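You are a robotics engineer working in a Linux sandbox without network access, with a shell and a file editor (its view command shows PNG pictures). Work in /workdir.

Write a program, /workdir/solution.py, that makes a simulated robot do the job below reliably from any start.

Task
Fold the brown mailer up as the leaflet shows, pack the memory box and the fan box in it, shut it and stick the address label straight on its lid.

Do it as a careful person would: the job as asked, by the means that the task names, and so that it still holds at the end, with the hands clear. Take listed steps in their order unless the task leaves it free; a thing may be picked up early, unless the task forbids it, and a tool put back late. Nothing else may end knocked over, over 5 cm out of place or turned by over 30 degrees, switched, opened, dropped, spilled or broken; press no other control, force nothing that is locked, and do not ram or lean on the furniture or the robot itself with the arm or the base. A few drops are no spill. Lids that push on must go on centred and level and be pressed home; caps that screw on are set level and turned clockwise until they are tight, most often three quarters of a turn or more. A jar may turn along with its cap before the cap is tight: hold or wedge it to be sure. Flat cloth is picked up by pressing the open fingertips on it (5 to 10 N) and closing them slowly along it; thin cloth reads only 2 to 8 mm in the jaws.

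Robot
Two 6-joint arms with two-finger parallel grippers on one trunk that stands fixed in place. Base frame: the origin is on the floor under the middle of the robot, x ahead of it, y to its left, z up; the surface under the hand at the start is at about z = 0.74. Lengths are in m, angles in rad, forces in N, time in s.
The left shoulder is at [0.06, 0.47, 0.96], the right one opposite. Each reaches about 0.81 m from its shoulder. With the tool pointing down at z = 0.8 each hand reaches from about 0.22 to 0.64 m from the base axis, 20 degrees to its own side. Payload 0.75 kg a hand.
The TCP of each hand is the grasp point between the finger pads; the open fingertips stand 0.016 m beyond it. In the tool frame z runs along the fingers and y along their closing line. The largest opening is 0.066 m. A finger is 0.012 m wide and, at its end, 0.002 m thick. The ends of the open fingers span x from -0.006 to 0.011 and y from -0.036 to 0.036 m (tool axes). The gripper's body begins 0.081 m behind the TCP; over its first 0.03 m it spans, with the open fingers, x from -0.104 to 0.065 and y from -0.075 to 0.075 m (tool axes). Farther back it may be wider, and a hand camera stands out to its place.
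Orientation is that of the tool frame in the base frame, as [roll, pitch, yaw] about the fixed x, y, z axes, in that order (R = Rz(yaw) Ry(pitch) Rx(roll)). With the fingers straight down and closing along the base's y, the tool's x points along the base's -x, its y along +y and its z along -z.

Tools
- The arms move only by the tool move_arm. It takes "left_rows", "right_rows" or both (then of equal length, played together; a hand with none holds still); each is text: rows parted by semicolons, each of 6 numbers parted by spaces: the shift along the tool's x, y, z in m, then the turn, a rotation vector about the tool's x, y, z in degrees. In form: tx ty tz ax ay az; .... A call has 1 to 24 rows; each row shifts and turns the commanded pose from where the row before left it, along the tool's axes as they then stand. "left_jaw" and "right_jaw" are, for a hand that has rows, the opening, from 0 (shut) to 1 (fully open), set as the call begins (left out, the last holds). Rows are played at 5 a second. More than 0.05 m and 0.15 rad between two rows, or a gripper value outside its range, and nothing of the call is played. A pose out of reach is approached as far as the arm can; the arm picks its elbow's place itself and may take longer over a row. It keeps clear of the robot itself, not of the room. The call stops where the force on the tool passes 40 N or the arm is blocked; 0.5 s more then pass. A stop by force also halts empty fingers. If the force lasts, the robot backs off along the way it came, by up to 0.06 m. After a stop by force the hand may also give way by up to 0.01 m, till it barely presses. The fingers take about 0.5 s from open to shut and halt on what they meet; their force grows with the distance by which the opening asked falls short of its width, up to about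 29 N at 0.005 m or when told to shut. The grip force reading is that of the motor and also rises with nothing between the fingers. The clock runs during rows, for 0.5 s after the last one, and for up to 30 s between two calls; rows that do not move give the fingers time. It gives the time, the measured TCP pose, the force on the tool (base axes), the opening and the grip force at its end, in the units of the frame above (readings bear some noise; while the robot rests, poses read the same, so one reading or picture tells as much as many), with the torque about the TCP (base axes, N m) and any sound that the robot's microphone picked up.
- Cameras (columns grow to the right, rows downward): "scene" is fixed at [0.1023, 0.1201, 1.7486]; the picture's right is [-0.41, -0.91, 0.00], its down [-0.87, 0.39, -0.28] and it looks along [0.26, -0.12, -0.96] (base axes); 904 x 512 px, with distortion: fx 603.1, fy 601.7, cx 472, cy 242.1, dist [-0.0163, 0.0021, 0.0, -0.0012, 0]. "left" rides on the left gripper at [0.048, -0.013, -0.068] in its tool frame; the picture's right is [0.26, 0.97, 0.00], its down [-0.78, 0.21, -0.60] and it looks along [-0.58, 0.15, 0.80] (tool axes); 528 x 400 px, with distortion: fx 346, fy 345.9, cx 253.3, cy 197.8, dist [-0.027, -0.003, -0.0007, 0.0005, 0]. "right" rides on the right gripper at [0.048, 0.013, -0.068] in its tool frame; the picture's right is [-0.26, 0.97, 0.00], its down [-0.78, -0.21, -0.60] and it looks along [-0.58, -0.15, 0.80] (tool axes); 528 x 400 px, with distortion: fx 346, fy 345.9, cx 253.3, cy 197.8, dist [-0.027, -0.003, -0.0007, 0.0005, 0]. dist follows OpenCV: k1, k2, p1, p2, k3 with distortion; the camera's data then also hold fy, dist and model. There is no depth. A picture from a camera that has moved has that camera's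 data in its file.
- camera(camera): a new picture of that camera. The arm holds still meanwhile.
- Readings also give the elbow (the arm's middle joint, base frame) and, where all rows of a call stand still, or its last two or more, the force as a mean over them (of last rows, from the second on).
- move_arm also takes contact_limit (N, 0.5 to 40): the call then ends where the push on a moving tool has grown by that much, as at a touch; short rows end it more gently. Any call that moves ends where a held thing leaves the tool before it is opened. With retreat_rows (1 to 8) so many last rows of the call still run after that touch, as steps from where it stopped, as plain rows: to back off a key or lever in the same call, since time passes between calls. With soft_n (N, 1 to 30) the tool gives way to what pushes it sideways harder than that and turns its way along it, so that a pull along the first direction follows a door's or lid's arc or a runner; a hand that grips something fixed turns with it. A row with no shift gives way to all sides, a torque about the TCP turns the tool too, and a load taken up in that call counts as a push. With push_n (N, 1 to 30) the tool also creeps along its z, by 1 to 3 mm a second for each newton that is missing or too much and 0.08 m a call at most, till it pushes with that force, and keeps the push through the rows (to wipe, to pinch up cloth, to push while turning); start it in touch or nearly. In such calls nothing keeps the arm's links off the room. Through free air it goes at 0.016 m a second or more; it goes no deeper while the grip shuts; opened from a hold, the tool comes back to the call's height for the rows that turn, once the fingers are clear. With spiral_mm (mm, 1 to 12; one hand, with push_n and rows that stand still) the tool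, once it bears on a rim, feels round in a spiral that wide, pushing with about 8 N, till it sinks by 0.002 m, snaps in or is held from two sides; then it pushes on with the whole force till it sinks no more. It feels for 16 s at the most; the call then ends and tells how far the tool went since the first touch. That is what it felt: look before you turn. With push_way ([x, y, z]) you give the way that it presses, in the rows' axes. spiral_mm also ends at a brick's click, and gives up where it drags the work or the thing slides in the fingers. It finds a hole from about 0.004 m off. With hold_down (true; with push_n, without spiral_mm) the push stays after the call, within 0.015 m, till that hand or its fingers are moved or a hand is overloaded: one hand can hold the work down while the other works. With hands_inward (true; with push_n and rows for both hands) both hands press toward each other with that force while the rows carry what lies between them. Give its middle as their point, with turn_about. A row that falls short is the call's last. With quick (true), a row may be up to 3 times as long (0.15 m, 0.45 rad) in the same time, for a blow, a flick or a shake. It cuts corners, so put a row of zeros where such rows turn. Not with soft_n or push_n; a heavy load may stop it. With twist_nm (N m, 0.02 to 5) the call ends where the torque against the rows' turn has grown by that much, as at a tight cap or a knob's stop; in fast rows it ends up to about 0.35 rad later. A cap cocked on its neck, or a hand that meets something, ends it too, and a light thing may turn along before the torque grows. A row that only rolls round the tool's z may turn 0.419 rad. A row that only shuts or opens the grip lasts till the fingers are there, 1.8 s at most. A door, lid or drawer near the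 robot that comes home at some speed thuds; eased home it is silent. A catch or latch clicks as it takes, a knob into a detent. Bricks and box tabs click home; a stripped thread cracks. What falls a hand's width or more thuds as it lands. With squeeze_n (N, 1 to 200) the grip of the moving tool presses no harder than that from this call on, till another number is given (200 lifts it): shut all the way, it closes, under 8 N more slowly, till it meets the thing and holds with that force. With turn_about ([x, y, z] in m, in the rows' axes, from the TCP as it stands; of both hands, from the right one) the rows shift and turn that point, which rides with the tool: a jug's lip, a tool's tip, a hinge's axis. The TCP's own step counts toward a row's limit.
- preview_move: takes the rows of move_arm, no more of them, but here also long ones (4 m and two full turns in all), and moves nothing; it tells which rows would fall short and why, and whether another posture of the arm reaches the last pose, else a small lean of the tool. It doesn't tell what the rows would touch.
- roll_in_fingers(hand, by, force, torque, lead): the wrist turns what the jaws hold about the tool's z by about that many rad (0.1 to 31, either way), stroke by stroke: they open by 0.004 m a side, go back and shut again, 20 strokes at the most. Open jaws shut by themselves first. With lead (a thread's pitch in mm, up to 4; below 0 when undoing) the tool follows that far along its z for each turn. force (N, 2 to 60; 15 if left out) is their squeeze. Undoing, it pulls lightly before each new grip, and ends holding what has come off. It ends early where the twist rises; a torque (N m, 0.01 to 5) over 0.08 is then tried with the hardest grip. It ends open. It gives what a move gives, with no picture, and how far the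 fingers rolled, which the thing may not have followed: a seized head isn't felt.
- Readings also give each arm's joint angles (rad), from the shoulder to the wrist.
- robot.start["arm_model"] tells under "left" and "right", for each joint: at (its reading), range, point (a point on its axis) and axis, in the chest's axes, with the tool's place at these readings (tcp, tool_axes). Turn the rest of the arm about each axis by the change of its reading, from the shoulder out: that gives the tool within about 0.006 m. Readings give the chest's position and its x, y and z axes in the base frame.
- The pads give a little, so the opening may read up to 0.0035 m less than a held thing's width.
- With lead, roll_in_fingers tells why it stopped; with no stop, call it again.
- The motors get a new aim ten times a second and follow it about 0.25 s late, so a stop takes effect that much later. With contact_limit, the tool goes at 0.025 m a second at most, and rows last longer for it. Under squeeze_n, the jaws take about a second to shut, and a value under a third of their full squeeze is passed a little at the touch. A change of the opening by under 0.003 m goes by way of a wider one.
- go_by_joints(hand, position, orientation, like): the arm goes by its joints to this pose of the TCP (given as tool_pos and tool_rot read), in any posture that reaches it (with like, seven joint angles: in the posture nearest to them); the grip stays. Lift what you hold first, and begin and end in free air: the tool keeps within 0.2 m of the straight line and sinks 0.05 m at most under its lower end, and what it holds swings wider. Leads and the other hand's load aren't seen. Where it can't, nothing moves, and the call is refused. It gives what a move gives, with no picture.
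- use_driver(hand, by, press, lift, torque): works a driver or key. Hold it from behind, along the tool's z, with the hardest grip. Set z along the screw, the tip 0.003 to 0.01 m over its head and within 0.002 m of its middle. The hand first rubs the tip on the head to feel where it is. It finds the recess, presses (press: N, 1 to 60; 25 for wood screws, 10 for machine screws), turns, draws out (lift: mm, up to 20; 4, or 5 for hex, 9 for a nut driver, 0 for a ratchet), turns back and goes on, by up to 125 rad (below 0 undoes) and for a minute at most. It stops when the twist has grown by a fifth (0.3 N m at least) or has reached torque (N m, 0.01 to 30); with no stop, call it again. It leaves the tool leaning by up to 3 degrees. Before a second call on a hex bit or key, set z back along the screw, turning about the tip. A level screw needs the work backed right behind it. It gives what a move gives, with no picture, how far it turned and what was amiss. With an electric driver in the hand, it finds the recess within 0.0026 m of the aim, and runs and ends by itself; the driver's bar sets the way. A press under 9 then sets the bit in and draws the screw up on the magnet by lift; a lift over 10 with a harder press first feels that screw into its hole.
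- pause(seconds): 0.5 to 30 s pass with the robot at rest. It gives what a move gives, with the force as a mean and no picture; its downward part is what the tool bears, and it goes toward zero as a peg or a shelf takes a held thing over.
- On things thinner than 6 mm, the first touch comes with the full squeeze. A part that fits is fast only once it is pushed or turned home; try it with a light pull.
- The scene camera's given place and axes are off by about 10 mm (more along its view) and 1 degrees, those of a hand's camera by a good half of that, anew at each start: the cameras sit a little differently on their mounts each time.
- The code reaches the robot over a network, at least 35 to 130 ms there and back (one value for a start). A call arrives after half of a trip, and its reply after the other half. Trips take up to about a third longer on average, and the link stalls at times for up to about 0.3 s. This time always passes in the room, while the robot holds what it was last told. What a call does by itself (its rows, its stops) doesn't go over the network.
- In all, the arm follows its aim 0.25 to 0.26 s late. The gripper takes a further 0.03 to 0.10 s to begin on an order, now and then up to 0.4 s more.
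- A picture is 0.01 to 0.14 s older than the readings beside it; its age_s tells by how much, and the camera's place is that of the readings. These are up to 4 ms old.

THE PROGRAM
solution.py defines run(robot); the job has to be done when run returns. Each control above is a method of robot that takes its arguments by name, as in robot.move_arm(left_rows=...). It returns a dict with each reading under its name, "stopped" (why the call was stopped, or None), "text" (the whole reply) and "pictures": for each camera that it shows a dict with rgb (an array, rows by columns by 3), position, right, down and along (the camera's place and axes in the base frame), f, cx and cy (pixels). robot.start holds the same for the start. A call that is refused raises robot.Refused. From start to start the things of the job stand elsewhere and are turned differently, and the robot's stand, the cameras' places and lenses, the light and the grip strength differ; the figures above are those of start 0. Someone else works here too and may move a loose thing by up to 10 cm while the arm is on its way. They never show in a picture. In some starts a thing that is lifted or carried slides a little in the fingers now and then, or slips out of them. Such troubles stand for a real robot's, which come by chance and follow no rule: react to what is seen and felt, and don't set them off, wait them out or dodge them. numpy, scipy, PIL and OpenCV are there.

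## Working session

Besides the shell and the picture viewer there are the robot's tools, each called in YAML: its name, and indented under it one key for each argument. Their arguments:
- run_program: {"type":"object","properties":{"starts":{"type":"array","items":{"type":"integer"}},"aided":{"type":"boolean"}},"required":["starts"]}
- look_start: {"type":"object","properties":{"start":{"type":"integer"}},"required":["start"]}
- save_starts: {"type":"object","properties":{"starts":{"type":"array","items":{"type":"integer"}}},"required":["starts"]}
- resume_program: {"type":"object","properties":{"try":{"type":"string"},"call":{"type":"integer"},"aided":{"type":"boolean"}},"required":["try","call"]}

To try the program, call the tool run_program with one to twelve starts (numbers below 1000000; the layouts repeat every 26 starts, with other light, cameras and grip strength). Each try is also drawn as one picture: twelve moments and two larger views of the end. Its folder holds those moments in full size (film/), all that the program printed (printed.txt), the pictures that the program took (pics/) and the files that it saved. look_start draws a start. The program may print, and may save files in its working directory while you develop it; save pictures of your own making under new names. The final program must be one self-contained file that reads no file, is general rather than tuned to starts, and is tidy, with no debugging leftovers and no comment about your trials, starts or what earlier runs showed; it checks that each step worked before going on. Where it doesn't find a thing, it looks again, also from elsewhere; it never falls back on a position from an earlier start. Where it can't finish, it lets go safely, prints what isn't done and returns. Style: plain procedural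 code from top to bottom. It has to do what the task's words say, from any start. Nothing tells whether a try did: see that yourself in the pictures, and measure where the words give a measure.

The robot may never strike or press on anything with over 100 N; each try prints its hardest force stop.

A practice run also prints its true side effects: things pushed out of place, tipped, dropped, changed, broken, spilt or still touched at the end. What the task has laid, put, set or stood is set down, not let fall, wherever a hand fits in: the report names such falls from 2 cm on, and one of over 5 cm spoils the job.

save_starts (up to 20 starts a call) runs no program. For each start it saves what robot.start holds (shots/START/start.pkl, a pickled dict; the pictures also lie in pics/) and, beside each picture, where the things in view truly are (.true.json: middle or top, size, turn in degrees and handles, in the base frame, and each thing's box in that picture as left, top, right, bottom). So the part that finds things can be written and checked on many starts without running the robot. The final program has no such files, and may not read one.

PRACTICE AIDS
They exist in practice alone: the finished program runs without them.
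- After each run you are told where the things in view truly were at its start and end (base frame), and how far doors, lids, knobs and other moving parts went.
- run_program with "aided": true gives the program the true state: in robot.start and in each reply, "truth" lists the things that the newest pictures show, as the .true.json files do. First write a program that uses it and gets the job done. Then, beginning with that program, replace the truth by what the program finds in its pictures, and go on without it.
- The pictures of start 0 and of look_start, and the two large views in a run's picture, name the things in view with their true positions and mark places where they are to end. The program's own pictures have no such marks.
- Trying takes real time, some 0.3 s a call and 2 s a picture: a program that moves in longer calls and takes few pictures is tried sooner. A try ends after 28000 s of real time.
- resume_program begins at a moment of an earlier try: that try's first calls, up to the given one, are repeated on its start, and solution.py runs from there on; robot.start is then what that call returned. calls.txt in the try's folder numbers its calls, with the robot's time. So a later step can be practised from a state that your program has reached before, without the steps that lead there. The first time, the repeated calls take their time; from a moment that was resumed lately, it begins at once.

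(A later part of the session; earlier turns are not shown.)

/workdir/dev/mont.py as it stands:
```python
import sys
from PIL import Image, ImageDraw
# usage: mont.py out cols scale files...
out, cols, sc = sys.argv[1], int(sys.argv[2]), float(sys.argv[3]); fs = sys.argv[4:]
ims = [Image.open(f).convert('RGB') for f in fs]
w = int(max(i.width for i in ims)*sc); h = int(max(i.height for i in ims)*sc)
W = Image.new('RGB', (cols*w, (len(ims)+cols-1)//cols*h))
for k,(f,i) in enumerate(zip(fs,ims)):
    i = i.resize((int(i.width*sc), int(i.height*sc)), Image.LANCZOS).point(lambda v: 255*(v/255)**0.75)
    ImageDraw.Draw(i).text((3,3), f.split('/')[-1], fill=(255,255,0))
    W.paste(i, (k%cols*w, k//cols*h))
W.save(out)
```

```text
truly, at the start (base frame, m): brown mailer middle [0.314, 0.224, 0.741], turned -87.0 degrees; memory box middle [0.409, -0.04, 0.748], turned -161.0 degrees; brown mailer inside top [0.318, 0.224, 0.743], turned -87.0 degrees; fan box middle [0.406, -0.139, 0.751], turned -8.0 degrees; address label middle [0.331, -0.268, 0.815], turned -101.0 degrees; label feeder middle [0.356, -0.272, 0.777], turned -101.0 degrees; brown mailer right outer wall middle [0.321, 0.096, 0.741], turned to -0.0 degrees (shut 90.0, open 0.0); brown mailer right inner wall middle [0.325, 0.022, 0.741], turned to 0.0 degrees (shut 90.0, open 0.0); brown mailer right wall top middle [0.323, 0.059, 0.741], turned to 0.0 degrees (shut 90.0, open 0.0); brown mailer right back ear middle [0.409, 0.114, 0.741], turned to 0.0 degrees (shut 90.0, open 0.0); brown mailer right front ear middle [0.231, 0.104, 0.741], turned to -0.0 degrees (shut 90.0, open 0.0); brown mailer back wall middle [0.405, 0.229, 0.741], turned to -0.0 degrees (shut 90.0, open 0.0); brown mailer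 front wall middle [0.224, 0.219, 0.741], turned to -0.0 degrees (shut 90.0, open 0.0); mailer leaflet middle [0.626, -0.131, 0.873], turned -87.0 degrees; brown mailer right lid wing middle [0.499, 0.126, 0.741], turned to 0.0 degrees (shut 90.0, open 0.0); brown mailer lid middle [0.493, 0.233, 0.741], turned to -0.0 degrees (shut 90.0, open 0.0)
truly, at the end (base frame, m): address label middle [0.389, 0.142, 0.809], turned -73.0 degrees; label feeder middle [0.355, -0.272, 0.777], turned -100.0 degrees; brown mailer left wall top middle [0.36, 0.251, 0.809], turned to 92.8 degrees (shut 90.0, open 0.0); brown mailer left outer wall middle [0.359, 0.254, 0.776], turned to 89.6 degrees (shut 90.0, open 0.0); brown mailer left inner wall middle [0.361, 0.247, 0.776], turned to 86.5 degrees (shut 90.0, open 0.0); brown mailer left lid wing middle [0.367, 0.242, 0.782], turned to 95.0 degrees (shut 90.0, open 0.0); brown mailer left front ear middle [0.327, 0.241, 0.776], turned to 89.5 degrees (shut 90.0, open 0.0); brown mailer lid middle [0.389, 0.165, 0.807], turned to 94.0 degrees (shut 90.0, open 0.0); mailer leaflet middle [0.626, -0.131, 0.873], turned -87.0 degrees; brown mailer back wall middle [0.44, 0.18, 0.776], turned to 88.4 degrees (shut 90.0, open 0.0); brown mailer tuck flap middle [0.335, 0.15, 0.774], turned to 85.3 degrees (shut 90.0, open 0.0); brown mailer front wall middle [0.328, 0.148, 0.775], turned to 85.1 degrees (shut 90.0, open 0.0)
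truly, parts that move: brown mailer right outer wall turns from 90 (shut) to 0 (open) degrees: -0 at the start, -0.9 to 90.4 on the way, 89.6 at the end; brown mailer right inner wall turns from 90 (shut) to 0 (open) degrees: 0 at the start, 0 to 110 on the way, 85.3 at the end; brown mailer right wall top turns from 90 (shut) to 0 (open) degrees: 0 at the start, -0.4 to 99.5 on the way, 94.1 at the end; brown mailer right back ear turns from 90 (shut) to 0 (open) degrees: 0 at the start, -20.1 to 143 on the way, 89.5 at the end; brown mailer right front ear turns from 90 (shut) to 0 (open) degrees: -0 at the start, -20.7 to 147.9 on the way, 89.5 at the end; brown mailer back wall turns from 90 (shut) to 0 (open) degrees: -0 at the start, -0.1 to 151.1 on the way, 88.4 at the end; brown mailer front wall turns from 90 (shut) to 0 (open) degrees: -0 at the start, -0 to 145.6 on the way, 85.1 at the end; brown mailer right lid wing turns from 90 (shut) to 0 (open) degrees: 0 at the start, -1.4 to 159.2 on the way, 93.5 at the end

start 299: the program ran to its end; ended at 1532 s after 789 calls; force stops 0; side effects: none; picture: runs/096_start299/film.png
truly, at the start (base frame, m): brown mailer middle [0.327, 0.325, 0.741], turned -94.0 degrees; memory box middle [0.404, 0.026, 0.748], turned -175.0 degrees; brown mailer inside top [0.331, 0.324, 0.743], turned -94.0 degrees; fan box middle [0.343, -0.111, 0.751], turned 111.0 degrees; address label middle [0.437, -0.23, 0.815], turned -91.0 degrees; brown mailer right inner wall middle [0.314, 0.123, 0.741], turned to 0.0 degrees (shut 90.0, open 0.0); brown mailer back wall middle [0.417, 0.319, 0.741], turned to -0.0 degrees (shut 90.0, open 0.0); brown mailer front wall middle [0.237, 0.33,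 0.741], turned to -0.0 degrees (shut 90.0, open 0.0); brown mailer left outer wall middle [0.335, 0.452, 0.741], turned to -0.0 degrees (shut 90.0, open 0.0); brown mailer left back ear middle [0.423, 0.434, 0.741], turned to 0.0 degrees (shut 90.0, open 0.0); brown mailer right wall top middle [0.316, 0.16, 0.741], turned to 0.0 degrees (shut 90.0, open 0.0); brown mailer right outer wall middle [0.319, 0.197, 0.741], turned to -0.0 degrees (shut 90.0, open 0.0); brown mailer left front ear middle [0.245, 0.445, 0.741], turned to -0.0 degrees (shut 90.0, open 0.0); brown mailer right back ear middle [0.408, 0.204, 0.741], turned to 0.0 degrees (shut 90.0, open 0.0); brown mailer left wall top middle [0.337, 0.489, 0.741], turned to 0.0 degrees (shut 90.0, open 0.0); brown mailer right front ear middle [0.23, 0.215, 0.741], turned to -0.0 degrees (shut 90.0, open 0.0)
truly, at the end (base frame, m): address label middle [0.391, 0.145, 0.809], turned -74.0 degrees; label feeder middle [0.463, -0.23, 0.777], turned -91.0 degrees; brown mailer left wall top middle [0.362, 0.251, 0.809], turned to 93.2 degrees (shut 90.0, open 0.0); brown mailer left outer wall middle [0.361, 0.254, 0.776], turned to 89.6 degrees (shut 90.0, open 0.0); brown mailer left back ear middle [0.393, 0.259, 0.775], turned to 89.5 degrees (shut 90.0, open 0.0); brown mailer left inner wall middle [0.363, 0.247, 0.776], turned to 86.2 degrees (shut 90.0, open 0.0); brown mailer left lid wing middle [0.369, 0.242, 0.782], turned to 94.8 degrees (shut 90.0, open 0.0); brown mailer left front ear middle [0.329, 0.242, 0.776], turned to 89.5 degrees (shut 90.0, open 0.0); brown mailer lid middle [0.389, 0.165, 0.807], turned to 94.0 degrees (shut 90.0, open 0.0); brown mailer back wall middle [0.441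, 0.179, 0.776], turned to 88.4 degrees (shut 90.0, open 0.0); brown mailer tuck flap middle [0.335, 0.15, 0.774], turned to 85.2 degrees (shut 90.0, open 0.0); brown mailer front wall middle [0.328, 0.148, 0.775], turned to 85.3 degrees (shut 90.0, open 0.0); mailer leaflet middle [0.639, -0.085, 0.873], turned -90.0 degrees
truly, parts that move: brown mailer right inner wall turns from 90 (shut) to 0 (open) degrees: 0 at the start, 0 to 111.1 on the way, 84.9 at the end; brown mailer back wall turns from 90 (shut) to 0 (open) degrees: -0 at the start, -0.1 to 147 on the way, 88.4 at the end; brown mailer front wall turns from 90 (shut) to 0 (open) degrees: -0 at the start, -0 to 145.1 on the way, 85.3 at the end; brown mailer left outer wall turns from 90 (shut) to 0 (open) degrees: -0 at the start, -1.5 to 90.4 on the way, 89.6 at the end; brown mailer left back ear turns from 90 (shut) to 0 (open) degrees: 0 at the start, -25.8 to 144.2 on the way, 89.5 at the end; brown mailer right wall top turns from 90 (shut) to 0 (open) degrees: 0 at the start, -0.5 to 96.6 on the way, 94.5 at the end; brown mailer right outer wall turns from 90 (shut) to 0 (open) degrees: -0 at the start, -0.8 to 90.4 on the way, 89.6 at the end; brown mailer left front ear turns from 90 (shut) to 0 (open) degrees: -0 at the start, -19.3 to 142 on the way, 89.5 at the end

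start 300: the program ran to its end; ended at 1663 s after 823 calls; force stops 1, the hardest at 40 N; side effects: none; picture: runs/096_start300/film.png
truly, at the start (base frame, m): brown mailer middle [0.364, 0.23, 0.741], turned -73.0 degrees; memory box middle [0.393, -0.115, 0.748], turned 10.0 degrees; brown mailer inside top [0.367, 0.231, 0.743], turned -73.0 degrees; fan box middle [0.329, -0.204, 0.751], turned 174.0 degrees; address label middle [0.404, -0.319, 0.815], turned -91.0 degrees; brown mailer right front ear middle [0.312, 0.094, 0.741], turned to -0.0 degrees (shut 90.0, open 0.0); brown mailer right outer wall middle [0.401, 0.107, 0.741], turned to -0.0 degrees (shut 90.0, open 0.0); brown mailer front wall middle [0.277, 0.203, 0.741], turned to 0.0 degrees (shut 90.0, open 0.0); brown mailer right wall top middle [0.411, 0.072, 0.741], turned to 0.0 degrees (shut 90.0, open 0.0); brown mailer right inner wall middle [0.422, 0.037, 0.741], turned to 0.0 degrees (shut 90.0, open 0.0); brown mailer right back ear middle [0.482, 0.145, 0.741], turned to 0.0 degrees (shut 90.0, open 0.0); brown mailer back wall middle [0.45, 0.256, 0.741], turned to -0.0 degrees (shut 90.0, open 0.0); label feeder middle [0.43, -0.319, 0.777], turned -91.0 degrees; brown mailer left front ear middle [0.245, 0.314, 0.741], turned to -0.0 degrees (shut 90.0, open 0.0); brown mailer left outer wall middle [0.327, 0.352, 0.741], turned to -0.0 degrees (shut 90.0, open 0.0); mailer leaflet middle [0.612, -0.185, 0.873], turned -90.0 degrees
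truly, at the end (base frame, m): brown mailer middle [0.394, 0.176, 0.741], turned -73.0 degrees; address label middle [0.401, 0.157, 0.809], turned -72.0 degrees; label feeder middle [0.43, -0.319, 0.777], turned -91.0 degrees; brown mailer left wall top middle [0.367, 0.262, 0.809], turned to 92.9 degrees (shut 90.0, open 0.0); brown mailer left outer wall middle [0.366, 0.265, 0.776], turned to 89.6 degrees (shut 90.0, open 0.0); brown mailer left inner wall middle [0.368, 0.258, 0.776], turned to 86.5 degrees (shut 90.0, open 0.0); brown mailer left lid wing middle [0.376, 0.254, 0.782], turned to 94.9 degrees (shut 90.0, open 0.0); brown mailer left front ear middle [0.335, 0.252, 0.776], turned to 89.5 degrees (shut 90.0, open 0.0); mailer leaflet middle [0.612, -0.185, 0.873], turned -90.0 degrees; brown mailer lid middle [0.398, 0.177, 0.807], turned to 95.1 degrees (shut 90.0, open 0.0); brown mailer back wall middle [0.449, 0.193, 0.776], turned to 87.3 degrees (shut 90.0, open 0.0); brown mailer tuck flap middle [0.344, 0.16, 0.774], turned to 84.1 degrees (shut 90.0, open 0.0); brown mailer front wall middle [0.337, 0.158, 0.775], turned to 85.2 degrees (shut 90.0, open 0.0)
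truly, parts that move: brown mailer right front ear turns from 90 (shut) to 0 (open) degrees: -0 at the start, -22 to 148.8 on the way, 89.5 at the end; brown mailer right outer wall turns from 90 (shut) to 0 (open) degrees: -0 at the start, -1 to 90.4 on the way, 89.6 at the end; brown mailer front wall turns from 90 (shut) to 0 (open) degrees: 0 at the start, 0 to 146.1 on the way, 85.2 at the end; brown mailer right wall top turns from 90 (shut) to 0 (open) degrees: 0 at the start, -0.4 to 95.1 on the way, 94.7 at the end; brown mailer right inner wall turns from 90 (shut) to 0 (open) degrees: 0 at the start, 0 to 111.5 on the way, 84.7 at the end; brown mailer right back ear turns from 90 (shut) to 0 (open) degrees: 0 at the start, -25.1 to 140.4 on the way, 89.5 at the end; brown mailer back wall turns from 90 (shut) to 0 (open) degrees: -0 at the start, -0.1 to 146.8 on the way, 87.3 at the end; brown mailer left front ear turns from 90 (shut) to 0 (open) degrees: -0 at the start, -22 to 140.3 on the way, 89.5 at the end
Trying again: stopped in row 4 (left hand): the force on the tool passed its limit at 40 N (the readings are from after the stop); the commanded pose is now the measured one

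start 301: the program ran to its end; ended at 1663 s after 836 calls; force stops 0; side effects: none; picture: runs/096_start301/film.png
truly, at the start (base frame, m): brown mailer middle [0.359, 0.376, 0.741], turned -85.0 degrees; memory box middle [0.349, 0.031, 0.748], turned 137.0 degrees; brown mailer inside top [0.363, 0.376, 0.743], turned -85.0 degrees; fan box middle [0.313, -0.13, 0.751], turned -176.0 degrees; address label middle [0.345, -0.279, 0.815], turned -94.0 degrees; brown mailer back wall middle [0.449, 0.383, 0.741], turned to -0.0 degrees (shut 90.0, open 0.0); brown mailer right inner wall middle [0.376, 0.175, 0.741], turned to 0.0 degrees (shut 90.0, open 0.0); brown mailer left back ear middle [0.438, 0.498, 0.741], turned to 0.0 degrees (shut 90.0, open 0.0); brown mailer left outer wall middle [0.348, 0.503, 0.741], turned to -0.0 degrees (shut 90.0, open 0.0); brown mailer left wall top middle [0.345, 0.54, 0.741], turned to -0.0 degrees (shut 90.0, open 0.0); brown mailer lid middle [0.538, 0.391, 0.741], turned to -0.0 degrees (shut 90.0, open 0.0); brown mailer right wall top middle [0.373, 0.212, 0.741], turned to 0.0 degrees (shut 90.0, open 0.0); brown mailer front wall middle [0.269, 0.368, 0.741], turned to 0.0 degrees (shut 90.0, open 0.0); brown mailer left lid wing middle [0.529, 0.498, 0.741], turned to 0.0 degrees (shut 90.0, open 0.0); brown mailer left front ear middle [0.261, 0.483, 0.741], turned to -0.0 degrees (shut 90.0, open 0.0); label feeder middle [0.371, -0.28, 0.777], turned -94.0 degrees
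truly, at the end (base frame, m): address label middle [0.398, 0.147, 0.809], turned -73.0 degrees; label feeder middle [0.371, -0.28, 0.777], turned -94.0 degrees; brown mailer left wall top middle [0.366, 0.256, 0.809], turned to 92.8 degrees (shut 90.0, open 0.0); brown mailer left outer wall middle [0.365, 0.259, 0.776], turned to 89.6 degrees (shut 90.0, open 0.0); brown mailer left inner wall middle [0.367, 0.252, 0.776], turned to 86.6 degrees (shut 90.0, open 0.0); brown mailer left lid wing middle [0.371, 0.247, 0.782], turned to 94.2 degrees (shut 90.0, open 0.0); brown mailer left front ear middle [0.333, 0.247, 0.776], turned to 89.5 degrees (shut 90.0, open 0.0); mailer leaflet middle [0.57, -0.139, 0.873], turned -97.0 degrees; brown mailer lid middle [0.392, 0.17, 0.807], turned to 92.2 degrees (shut 90.0, open 0.0); brown mailer back wall middle [0.445, 0.185, 0.776], turned to 90.3 degrees (shut 90.0, open 0.0); brown mailer tuck flap middle [0.339, 0.155, 0.774], turned to 87.3 degrees (shut 90.0, open 0.0); brown mailer front wall middle [0.334, 0.153, 0.775], turned to 85.2 degrees (shut 90.0, open 0.0)
truly, parts that move: brown mailer back wall turns from 90 (shut) to 0 (open) degrees: -0 at the start, -0.1 to 151.9 on the way, 90.3 at the end; brown mailer right inner wall turns from 90 (shut) to 0 (open) degrees: 0 at the start, 0 to 112 on the way, 84.7 at the end; brown mailer left back ear turns from 90 (shut) to 0 (open) degrees: 0 at the start, -43.5 to 144.6 on the way, 89.5 at the end; brown mailer left outer wall turns from 90 (shut) to 0 (open) degrees: -0 at the start, -0.6 to 90.4 on the way, 89.6 at the end; brown mailer left wall top turns from 90 (shut) to 0 (open) degrees: -0 at the start, -0.8 to 98.3 on the way, 92.8 at the end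; brown mailer lid turns from 90 (shut) to 0 (open) degrees: -0 at the start, -3 to 92.4 on the way, 92.2 at the end; brown mailer right wall top turns from 90 (shut) to 0 (open) degrees: 0 at the start, -0.5 to 99.2 on the way, 94.6 at the end; brown mailer front wall turns from 90 (shut) to 0 (open) degrees: 0 at the start, 0 to 145.7 on the way, 85.2 at the end

start 302: the program ran to its end; ended at 1543 s after 781 calls; force stops 0; side effects: none; picture: runs/096_start302/film.png
truly, at the start (base frame, m): brown mailer middle [0.454, 0.312, 0.741], turned -78.0 degrees; memory box middle [0.524, -0.037, 0.748], turned 112.0 degrees; brown mailer inside top [0.458, 0.313, 0.743], turned -78.0 degrees; fan box middle [0.369, 0.006, 0.751], turned 124.0 degrees; address label middle [0.476, -0.197, 0.815], turned -104.0 degrees; brown mailer left outer wall middle [0.427, 0.436, 0.741], turned to -0.0 degrees (shut 90.0, open 0.0); brown mailer left front ear middle [0.343, 0.405, 0.741], turned to -0.0 degrees (shut 90.0, open 0.0); brown mailer left wall top middle [0.419, 0.473, 0.741], turned to 0.0 degrees (shut 90.0, open 0.0); brown mailer front wall middle [0.366, 0.292, 0.741], turned to 0.0 degrees (shut 90.0, open 0.0); brown mailer left inner wall middle [0.411, 0.509, 0.741], turned to 0.0 degrees (shut 90.0, open 0.0); brown mailer left back ear middle [0.517, 0.443, 0.741], turned to 0.0 degrees (shut 90.0, open 0.0); brown mailer back wall middle [0.543, 0.331, 0.741], turned to -0.0 degrees (shut 90.0, open 0.0); brown mailer left lid wing middle [0.607, 0.455, 0.741], turned to 0.0 degrees (shut 90.0, open 0.0); brown mailer right front ear middle [0.392, 0.18, 0.741], turned to -0.0 degrees (shut 90.0, open 0.0); brown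 mailer right outer wall middle [0.482, 0.187, 0.741], turned to -0.0 degrees (shut 90.0, open 0.0); brown mailer lid middle [0.63, 0.35, 0.741], turned to -0.0 degrees (shut 90.0, open 0.0)
truly, at the end (base frame, m): address label middle [0.396, 0.152, 0.809], turned -70.0 degrees; brown mailer left wall top middle [0.359, 0.256, 0.809], turned to 92.4 degrees (shut 90.0, open 0.0); label feeder middle [0.501, -0.204, 0.777], turned -104.0 degrees; brown mailer left outer wall middle [0.358, 0.26, 0.776], turned to 89.6 degrees (shut 90.0, open 0.0); brown mailer left inner wall middle [0.36, 0.253, 0.776], turned to 87.0 degrees (shut 90.0, open 0.0); brown mailer left lid wing middle [0.363, 0.248, 0.782], turned to 93.8 degrees (shut 90.0, open 0.0); brown mailer left front ear middle [0.327, 0.245, 0.776], turned to 89.5 degrees (shut 90.0, open 0.0); brown mailer lid middle [0.39, 0.172, 0.807], turned to 91.3 degrees (shut 90.0, open 0.0); brown mailer back wall middle [0.442, 0.191, 0.776], turned to 91.1 degrees (shut 90.0, open 0.0); brown mailer tuck flap middle [0.339, 0.153, 0.774], turned to 88.2 degrees (shut 90.0, open 0.0); brown mailer front wall middle [0.334, 0.151, 0.775], turned to 85.2 degrees (shut 90.0, open 0.0)
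truly, parts that move: brown mailer left outer wall turns from 90 (shut) to 0 (open) degrees: -0 at the start, -0.4 to 90.4 on the way, 89.6 at the end; brown mailer left front ear turns from 90 (shut) to 0 (open) degrees: -0 at the start, -19.3 to 142.2 on the way, 89.5 at the end; brown mailer left wall top turns from 90 (shut) to 0 (open) degrees: 0 at the start, -0.9 to 98.7 on the way, 92.4 at the end; brown mailer front wall turns from 90 (shut) to 0 (open) degrees: 0 at the start, 0 to 145.1 on the way, 85.2 at the end; brown mailer left inner wall turns from 90 (shut) to 0 (open) degrees: 0 at the start, -0.1 to 109.2 on the way, 87 at the end; brown mailer left back ear turns from 90 (shut) to 0 (open) degrees: 0 at the start, -39 to 143 on the way, 89.5 at the end; brown mailer back wall turns from 90 (shut) to 0 (open) degrees: -0 at the start, -0.1 to 150.8 on the way, 91.1 at the end; brown mailer left lid wing turns from 90 (shut) to 0 (open) degrees: 0 at the start, -0.2 to 160.2 on the way, 93.8 at the end

start 303: the program ran to its end; ended at 1561 s after 792 calls; force stops 0; side effects: none; picture: runs/096_start303/film.png
truly, at the start (base frame, m): brown mailer middle [0.418, 0.257, 0.741], turned -78.0 degrees; memory box middle [0.375, -0.024, 0.748], turned -9.0 degrees; brown mailer inside top [0.422, 0.257, 0.743], turned -78.0 degrees; fan box middle [0.352, -0.138, 0.751], turned 154.0 degrees; address label middle [0.38, -0.269, 0.815], turned -83.0 degrees; label feeder middle [0.405, -0.266, 0.777], turned -83.0 degrees; brown mailer back wall middle [0.507, 0.275, 0.741], turned to -0.0 degrees (shut 90.0, open 0.0); brown mailer front wall middle [0.33, 0.238, 0.741], turned to 0.0 degrees (shut 90.0, open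 0.0); brown mailer left outer wall middle [0.392, 0.381, 0.741], turned to -0.0 degrees (shut 90.0, open 0.0); brown mailer right inner wall middle [0.459, 0.059, 0.741], turned to 0.0 degrees (shut 90.0, open 0.0); brown mailer left back ear middle [0.482, 0.387, 0.741], turned to 0.0 degrees (shut 90.0, open 0.0); brown mailer left front ear middle [0.308, 0.351, 0.741], turned to -0.0 degrees (shut 90.0, open 0.0); brown mailer right outer wall middle [0.444, 0.132, 0.741], turned to -0.0 degrees (shut 90.0, open 0.0); brown mailer left wall top middle [0.385, 0.418, 0.741], turned to 0.0 degrees (shut 90.0, open 0.0); brown mailer right back ear middle [0.529, 0.162, 0.741], turned to 0.0 degrees (shut 90.0, open 0.0); brown mailer right front ear middle [0.354, 0.126, 0.741], turned to -0.0 degrees (shut 90.0, open 0.0)
truly, at the end (base frame, m): brown mailer middle [0.389, 0.173, 0.741], turned -74.0 degrees; address label middle [0.397, 0.151, 0.809], turned -74.0 degrees; label feeder middle [0.405, -0.266, 0.777], turned -83.0 degrees; brown mailer left wall top middle [0.363, 0.26, 0.809], turned to 92.5 degrees (shut 90.0, open 0.0); brown mailer left outer wall middle [0.362, 0.263, 0.776], turned to 89.6 degrees (shut 90.0, open 0.0); brown mailer left lid wing middle [0.37, 0.252, 0.782], turned to 91.9 degrees (shut 90.0, open 0.0); brown mailer left inner wall middle [0.364, 0.256, 0.776], turned to 86.8 degrees (shut 90.0, open 0.0); brown mailer left front ear middle [0.33, 0.25, 0.776], turned to 89.5 degrees (shut 90.0, open 0.0); brown mailer lid middle [0.392, 0.174, 0.807], turned to 94.3 degrees (shut 90.0, open 0.0); brown mailer back wall middle [0.444, 0.189, 0.776], turned to 88.1 degrees (shut 90.0, open 0.0); mailer leaflet middle [0.617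, -0.139, 0.873], turned -96.0 degrees; brown mailer tuck flap middle [0.339, 0.158, 0.774], turned to 85.0 degrees (shut 90.0, open 0.0); brown mailer front wall middle [0.332, 0.156, 0.775], turned to 85.2 degrees (shut 90.0, open 0.0)
truly, parts that move: brown mailer back wall turns from 90 (shut) to 0 (open) degrees: -0 at the start, -0.1 to 149.4 on the way, 88.1 at the end; brown mailer front wall turns from 90 (shut) to 0 (open) degrees: 0 at the start, -0.6 to 145.4 on the way, 85.2 at the end; brown mailer left outer wall turns from 90 (shut) to 0 (open) degrees: -0 at the start, -0.4 to 90.4 on the way, 89.6 at the end; brown mailer right inner wall turns from 90 (shut) to 0 (open) degrees: 0 at the start, 0 to 111.1 on the way, 84.7 at the end; brown mailer left back ear turns from 90 (shut) to 0 (open) degrees: 0 at the start, -33 to 146.9 on the way, 89.5 at the end; brown mailer left front ear turns from 90 (shut) to 0 (open) degrees: -0 at the start, -20.1 to 140.1 on the way, 89.5 at the end; brown mailer right outer wall turns from 90 (shut) to 0 (open) degrees: -0 at the start, -1.2 to 90.4 on the way, 89.6 at the end; brown mailer left wall top turns from 90 (shut) to 0 (open) degrees: 0 at the start, -1 to 95.1 on the way, 92.5 at the end
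```

```bash
cd /workdir
python3 dev/mont.py /tmp/ends.png 4 0.7 $(for s in $(seq 292 303); do ls runs/096_start$s/pics/*_left.png | sort -t/ -k4 -n | tail -1; done); ls runs/096_start295/pics/*.png | sort -t/ -k4 -n | tail -60 | xargs -n1 basename | tr '\n' ' '; grep -n "^def \|^[A-Z_]* = " solution.py | sed -n '/BOXES/,$p' | awk -F: '{printf "%s:%s  ", $1, substr($2,1,40)}' | cut -c1-9000
```

```text
387_left.png 390_left.png 404_left.png 407_left.png 426_left.png 429_left.png 432_left.png 436_left.png 445_left.png 448_left.png 467_left.png 471_left.png 496_left.png 499_left.png 518_left.png 522_left.png 526_left.png 529_left.png 548_left.png 551_left.png 554_left.png 558_left.png 570_left.png 582_left.png 585_left.png 588_left.png 593_right.png 596_right.png 616_left.png 619_left.png 627_left.png 637_left.png 641_left.png 644_left.png 654_left.png 657_left.png 682_left.png 685_left.png 701_left.png 704_left.png 715_left.png 719_left.png 722_left.png 725_left.png 753_left.png 756_left.png 765_left.png 768_left.png 779_left.png 782_left.png 791_right.png 811_left.png 885_left.png 888_left.png 891_left.png 899_left.png 902_left.png 905_left.png 908_left.png 911_left.png 1105:BOXES = ('memory box', 'fan box')  1106:SHAPES = {'memory box'  1113:def note(name, pose)  1118:def on_table(points, over=0)  1122:def find_leaflet(views)  1129:def survey(*names)  1148:def locate(hand, name)  1162:def find_mailer()  1174:def find_things()  1180:def easy(hand, T, name)  1185:SLANTS = [np.eye(4), turn(UP, 10), turn(  1187:HOLDS = [tool((along, 0, 6), roll, tilt)  1189:MIDDLE = spot(310, 30, 0)  1190:PLACES = sorted((spot(*place) for place   1194:def grasps(hand, name, pose, holds=HOLDS  1199:def packing_hold(name, pose)  1205:def confirm(hand, name, pose, within, li  1212:def in_hand(hand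, name)  1216:def take_box(hand, name, slant, hold)  1233:def set_down(hand, name, hold, place)  1242:def bring_box(hand, name, slant, hold, p  1257:def free(name, places, margin)  1267:def draw_out(name)  1284:def shift_box(hand, name, suits)  1306:def off_edge(x, y, yaw, room=62)  1311:def flat_place(x)  1316:def left_out()  1321:def right_out()  1325:def lies_at(place)  1329:def slope(name)  1333:def let_up()  1339:def stand_back()  1344:def hold_down(point)  1362:def carry(*places)  1370:def drag(place)  1377:def carry_by_front(hand_up, *places)  1388:def left_wall_hold(height)  1392:def take_left_wall(height=45)  1400:def leave_left_wall()  1405:def turn_right_side_out()  1419:def bring_tray(place)  1434:FLAPS = {'front'  1437:def pinch(name, gap, tilt, angle=0)  1444:def tip_heights()  1448:def slide_to_edge(name, inward)  1470:def start_flap(name)  1487:def catching(name, first, tilt, twist)  1501:def catch(name, tilt, twist, ahead)  1509:LEFT_GRASP = (35, -28)  1510:LEFT_HOLD = catching('left inner', 20, *  1513:def front_course(place, tilt, twist)  1522:def front_grasp(place)  1532:def starting_place()  1547:def blank_route(first, last)  1556:def make_room()  1580:def crease_front()  1597:def fold_front()  1608:def start_back()  1624:def crease_back()  1653:def fold_back()  1668:SWING = (-28, 18, 62, 105, 146)  1669:PUSHES = {  1676:def push_round(name)  1693:def fold_ear(name, held)  1704:def lay_out(place)  1710:def fold_left_ears()  1717:def nudge_walls()  1729:def side_angles(side, outer, top, inner)  1733:def left_swing(hold, *stages)  1737:def raise_left_side()  1749:def curl_left_side()  1765:def fork(side, u, z, outer=90, lean=0)  1771:def push_over(side, curl)  1786:def crease_top(side)  1798:def press_ridge(side)  1809:def lift_side(side)  1824:def push_upright(side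)  1833:def draw_tabs(side)  1851:def roll_side(side)  1872:def stands(side)  1876:def latched(side)  1887:def press_home(side)  1895:def fold_left_side()  1912:def fold_right_ears()  1919:def tip_over()  1933:def fold_right_side()  1947:LEAN = 9  1950:def in_tray(name)  1955:def overhang(name)  1960:def fetch(name)  1971:def lower_in(name, hold)  1982:def straighten(name)  1994:def pack()  2017:def bend(name, holds, angle, seconds)  2035:def crease_wing(side)  2056:def fold_wing(side, held)  2066:def fold_right_wing()  2072:def hold_beside_lid()  2086:FORK = 50  2087:SHUT = dict.fromkeys(('back', 'lid', 'tu  2090:def on_tuck(lid, tuck, reach)  2096:def on_lid(lid, lean)  2101:def lid_angle()  2105:def lower_lid()  2124:def press_lid()  2136:def is_shut()  2140:def shut()  2166:LABEL_PLACE = shift(19.6, 0, 70)  2169:def push_to_labelling()  2182:def at_label_end(fingers, pitch, lift, g  2188:def peeling(fingers, pitch, last)  2198:def over_lid(fingers, height)  2204:def peel_label()  2226:def dab(u, v, height=69)  2230:def press_shut()  2241:def see_label(*poses)  2251:def lay_label(fingers)  2273:def press_label()  2282:def stick_label()  2294:def finish()  2309:STEPS = [(find_mailer, 'find the mailer'  2326:def run(robot)  
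```

View /tmp/ends.png

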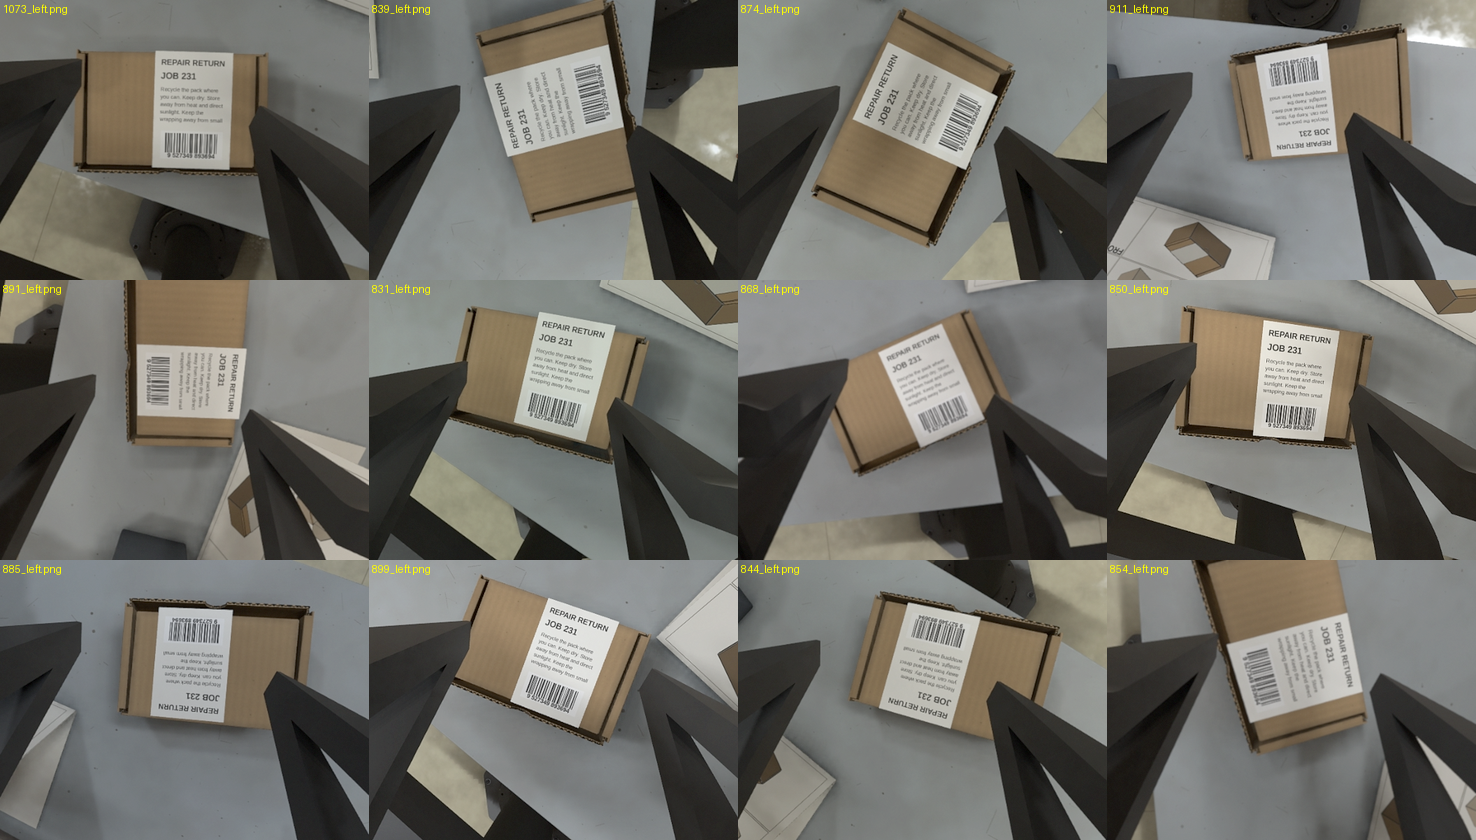

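```bash
cd /workdir && sed -n 1945,2084p solution.py; sed -n 1105,1112p solution.py; ls runs/092_start285/pics/*.png | sort -t/ -k4 -n | tail -50 | xargs -n1 basename | tr '\n' ' '; python3 dev/mont.py /tmp/a.png 4 0.75 $(for n in 588 616 619 641 644 654 657 682 701 704 722 725 753 756 765 768; do echo runs/096_start295/pics/${n}_left.png; done)
```

```text
# ---------------------------------------------------------------- packing

LEAN = 9


def in_tray(name):
    """The boxes lie one on the other in the middle, where the wings and the tuck flap pass them."""
    return mailer['pose'] @ shift(-1, -4, 3 + (name != now['lower box']) * SHAPES[now['lower box']][:, 2].max())


def overhang(name):
    """How far a box reaches out of the room that is meant for it."""
    return (np.abs(apply(inv(in_tray(name)) @ things[name], SHAPES[name])[:, :2] - (0, 5)) - (73, 39)).max()


def fetch(name):
    """Brings a box to where the left hand can take it for packing, or at least nearer to that."""
    def nearer(place):
        return apart(place, MIDDLE) < apart(things[name], MIDDLE) - 50

    for suits, hand in product((lambda place: packing_hold(name, place) is not None, nearer), (R, L)):
        if shift_box(hand, name, suits):
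            return
    draw_out(name)


def lower_in(name, hold):
    """The hand comes down ahead of the folded wing and leans away from the upright lid."""
    end = turn(UP, 0 if hold[0, 0] > 0 else 180)
    place = above(in_tray(name), 4) @ turn((1, 0, 0), LEAN, (0, -24, 0))
    bring_box(L, name, SLANTS[0], hold, place @ shift(0, -12, 92 - place[2, 3]) @ end, exactly=True)
    move(L, place @ shift(0, 0, 70 - place[2, 3]) @ end @ hold, step=8)
    set_down(L, name, hold, place @ end)
    move(L, behind(aim(L), 35))
    note(name, in_tray(name) @ end)


def straighten(name):
    hold = turn((1, 0, 0), LEAN) @ tool((0, 0, 9), 0)
    T = min(things[name], things[name] @ turn(UP, 180), key=lambda pose: askew(pose, mailer['pose'])) @ hold
    travel(L, behind(T, 80), np.ptp(SHAPES[name][:, 1]) + 11)
    move(L, T, step=10)
    grip(L, 0)
    settle(L, above(in_tray(name) @ inv(T @ inv(hold)) @ where(L), 4))
    grip(L, width(L) + 8)
    move(L, behind(aim(L), 80), step=15)
    note(name, in_tray(name) @ hold @ inv(T) @ things[name])


def pack():
    bring_tray(PACKING)
    order = sorted(BOXES, key=lambda name: packing_hold(name, things[name]) is None)
    now['lower box'] = order[0]
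    for name in order:
        while overhang(name) > 0:
            if overhang(name) >= 30:
                bring_tray(PACKING)
            with attempt():
                if overhang(name) < 30:
                    straighten(name)
                elif packing_hold(name, things[name]) is None:
                    fetch(name)
                    continue
                elif locate(L, name) and (hold := packing_hold(name, things[name])) is not None:
                    lower_in(name, hold)
            look()
            locate(L, name)
        del obstacles[name]


# ---------------------------------------------------------------- shutting the lid

def bend(name, holds, angle, seconds):
    """Takes a flap of the upright lid between the pads, in the best of these ways, and turns it about its crease."""
    def poses(hold, first, last):
        return [mailer['pose'] @ T for T in folding(name, hold, {**creases, name: first}, {name: last})]

    hold = max(holds, key=lambda hold: ease(L, poses(hold, 0, angle)[::3], 3, [name]))
    path, rest = poses(hold, creases[name], angle), 0.64 * (angle - 10)
    travel(L, behind(path[0], 55), 40, path)
    move(L, path[0], step=12)
    grip(L, 0)
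    move(L, *path)
    wait(seconds)
    move(L, *poses(hold, angle, rest))
    grip(L, 16)
    move(L, behind(aim(L), 55))
    creases[name] = rest


def crease_wing(side):
    """One open finger pushes the wing round; then the jaws pinch it against the lid."""
    def at(u, v):
        toward = 90 + s * np.interp(u, (70, 125), (90, 120))
        tilt = np.interp(u, (45, 125), (62, 40 if side == L else 70))
        return lid @ tool((s * u, v, 128), toward, tilt, toward) @ shift(0, s * 33, 0)

    s, name = SIDE[side], side + ' wing'
    lid = placed('lid') @ inv(panel({**FLAT, 'back': 90}, 'lid'))
    path = [at(82 + 46 * cos(a) + 4 * sin(a), 56.5 - 46 * sin(a) + 6 * cos(a))
            for a in np.linspace(min(creases[name], 90) - 20, 90, 11)] + [at(u, 14.5) for u in (70, 55, 37)]
    travel(L, behind(path[0], 40), 66, path)
    move(L, *path, step=12)
    grip(L, 20)
    wait(8)
    move(L, at(50, 14.5), step=5)
    grip(L, 66)
    move(L, behind(aim(L), 85), step=10)
    creases[name] = 95


def fold_wing(side, held):
    """The fresh crease is broken in the grip, as a push hard enough for that would turn the tray."""
    s, name = SIDE[side], side + ' wing'
    with attempt(name):
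        hold_down(held)
        if creases[name] < 20:
            bend(name, [bite(s * 120, 194, -90 - s * slant, up) for slant in (20, 40, 60) for up in (1, -1)], 65, 1)
        crease_wing(side)


def fold_right_wing():
    while creases['right wing'] < 88:
        turn_right_side_out()
        fold_wing(R, ON_LEFT_WALL)


def hold_beside_lid():
    """The right fingertips must lie far enough on the wall not to slip off, and yet stay out of the wing's way."""
    u = best = 87.5
    for _ in range(4):
        let_up()
        hold_down((u, -10, 75))
        look()
        miss = apply(inv(mailer['pose']), where(R)[:3, 3])[0] - best
        if -2 < miss < 2.5 and where(R)[2, 3] > 65:
            return
        u -= np.clip(0.7 * miss, -2, 2)
    raise Failed('the right hand does not come to lie on the wall')

BOXES = ('memory box', 'fan box')
SHAPES = {'memory box': skin((-70, 70), (-23, 23), (0, 17)),
          'fan box': skin((-48, 48), (-26, 26), (0, 22)),
          'feeder': skin((-60, 60), (-33, 85), (0, 75)),
          'leaflet': np.r_[solid(oblong(-210, 210, 0, 195), 0), solid(oblong(-210, 210, 130, 195), 265)]}
things = {}


388_left.png 407_left.png 411_left.png 420_left.png 423_left.png 442_left.png 445_left.png 470_left.png 473_left.png 493_left.png 496_left.png 514_left.png 517_left.png 522_right.png 525_right.png 548_left.png 551_left.png 564_left.png 576_left.png 579_left.png 582_left.png 586_right.png 590_right.png 610_left.png 613_left.png 627_left.png 638_left.png 641_left.png 645_left.png 656_left.png 659_left.png 685_left.png 688_left.png 703_left.png 707_left.png 719_left.png 722_left.png 743_left.png 746_left.png 757_left.png 761_left.png 782_left.png 785_left.png 796_left.png 799_left.png 808_right.png 830_left.png 904_left.png 907_left.png 910_left.png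 
```

View /tmp/a.png

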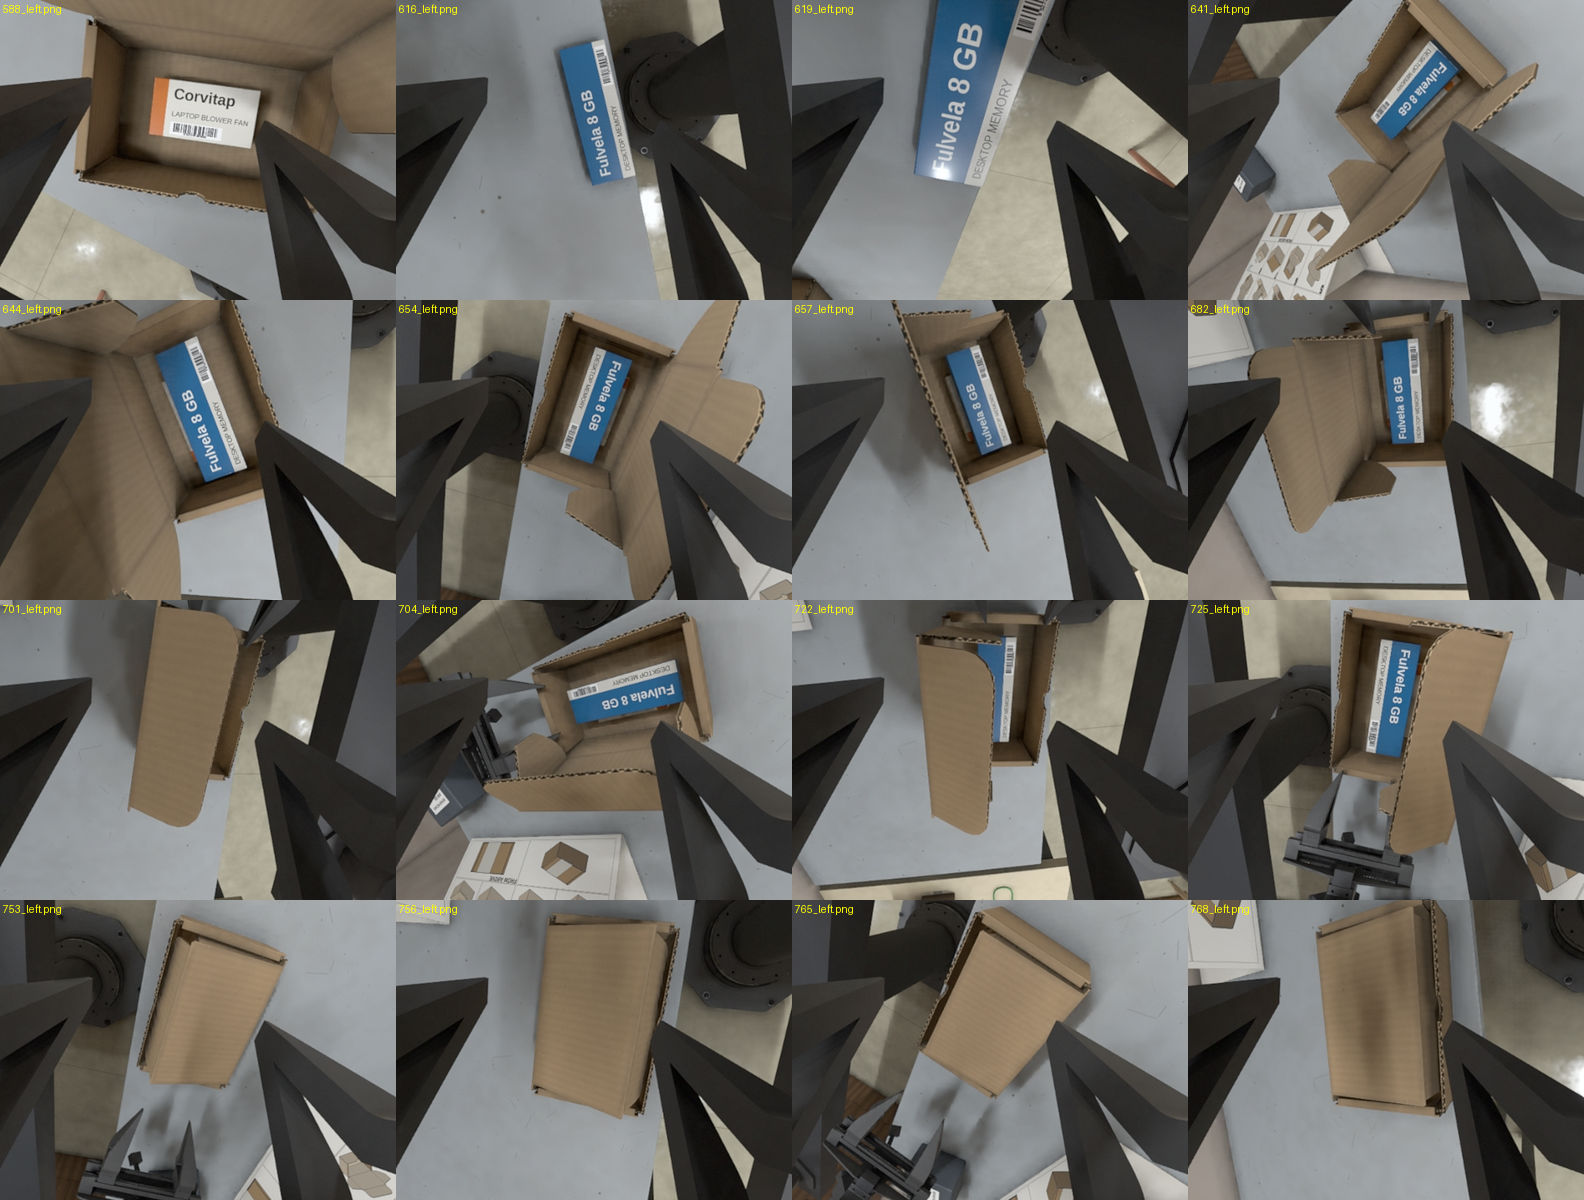

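```bash
cd /workdir && ls runs/096_start295/ runs/096_start295/film; sed -n 720,790p runs/096_start295/calls.txt | cut -c1-150; python3 dev/mont.py /tmp/a.png 3 1.1 $(for n in 753 756 779 782 885 888; do echo runs/096_start295/pics/${n}_left.png; done)
```

```text
runs/096_start295/:
calls.txt
film
film.png
pics
printed.txt
solution.py

runs/096_start295/film:
00_0s.png
01_48s.png
02_90s.png
03_153s.png
04_247s.png
05_394s.png
06_555s.png
07_766s.png
08_951s.png
09_1172s.png
10_1375s.png
11_1681s.png
720 1465.4 s camera
721 1471.5 s move_arm
722 1474.5 s move_arm
723 1475.6 s move_arm
724 1482.2 s pause
725 1484.1 s move_arm
726 1487.3 s move_arm
727 1490.7 s move_arm
728 1491.8 s pause
729 1491.8 s camera
730 1495.5 s move_arm
731 1497.0 s move_arm
732 1498.0 s move_arm
733 1499.9 s move_arm
734 1500.9 s move_arm
735 1502.1 s move_arm
736 1503.0 s move_arm
737 1504.2 s move_arm
738 1509.5 s move_arm
739 1511.1 s move_arm
740 1513.4 s move_arm
741 1514.6 s go_by_joints
742 1517.0 s move_arm
743 1518.3 s move_arm
744 1519.1 s move_arm
745 1519.8 s move_arm
746 1520.6 s move_arm
747 1524.6 s move_arm
748 1525.6 s pause
749 1525.7 s camera
750 1531.7 s move_arm
751 1532.5 s move_arm
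752 1533.5 s move_arm
753 1534.3 s move_arm
754 1535.1 s move_arm
755 1540.3 s move_arm
756 1541.4 s move_arm
757 1542.6 s move_arm
758 1543.7 s move_arm
759 1544.9 s move_arm
760 1547.2 s move_arm
761 1548.2 s move_arm
762 1549.3 s move_arm
763 1552.1 s move_arm
764 1553.3 s go_by_joints
765 1555.7 s move_arm
766 1556.4 s move_arm
767 1558.2 s move_arm
768 1559.1 s move_arm
769 1559.9 s move_arm
770 1561.4 s move_arm
771 1562.4 s move_arm
772 1563.1 s move_arm
773 1564.7 s move_arm
774 1565.6 s move_arm
775 1566.4 s move_arm
776 1567.9 s move_arm
777 1568.9 s move_arm
778 1569.6 s move_arm
779 1571.2 s move_arm
780 1572.1 s move_arm
781 1572.9 s move_arm
782 1574.4 s move_arm
783 1575.4 s move_arm
784 1576.1 s move_arm
785 1577.7 s move_arm
786 1578.6 s move_arm
787 1579.4 s move_arm
788 1580.9 s move_arm
789 1581.9 s move_arm
790 1583.0 s move_arm
```

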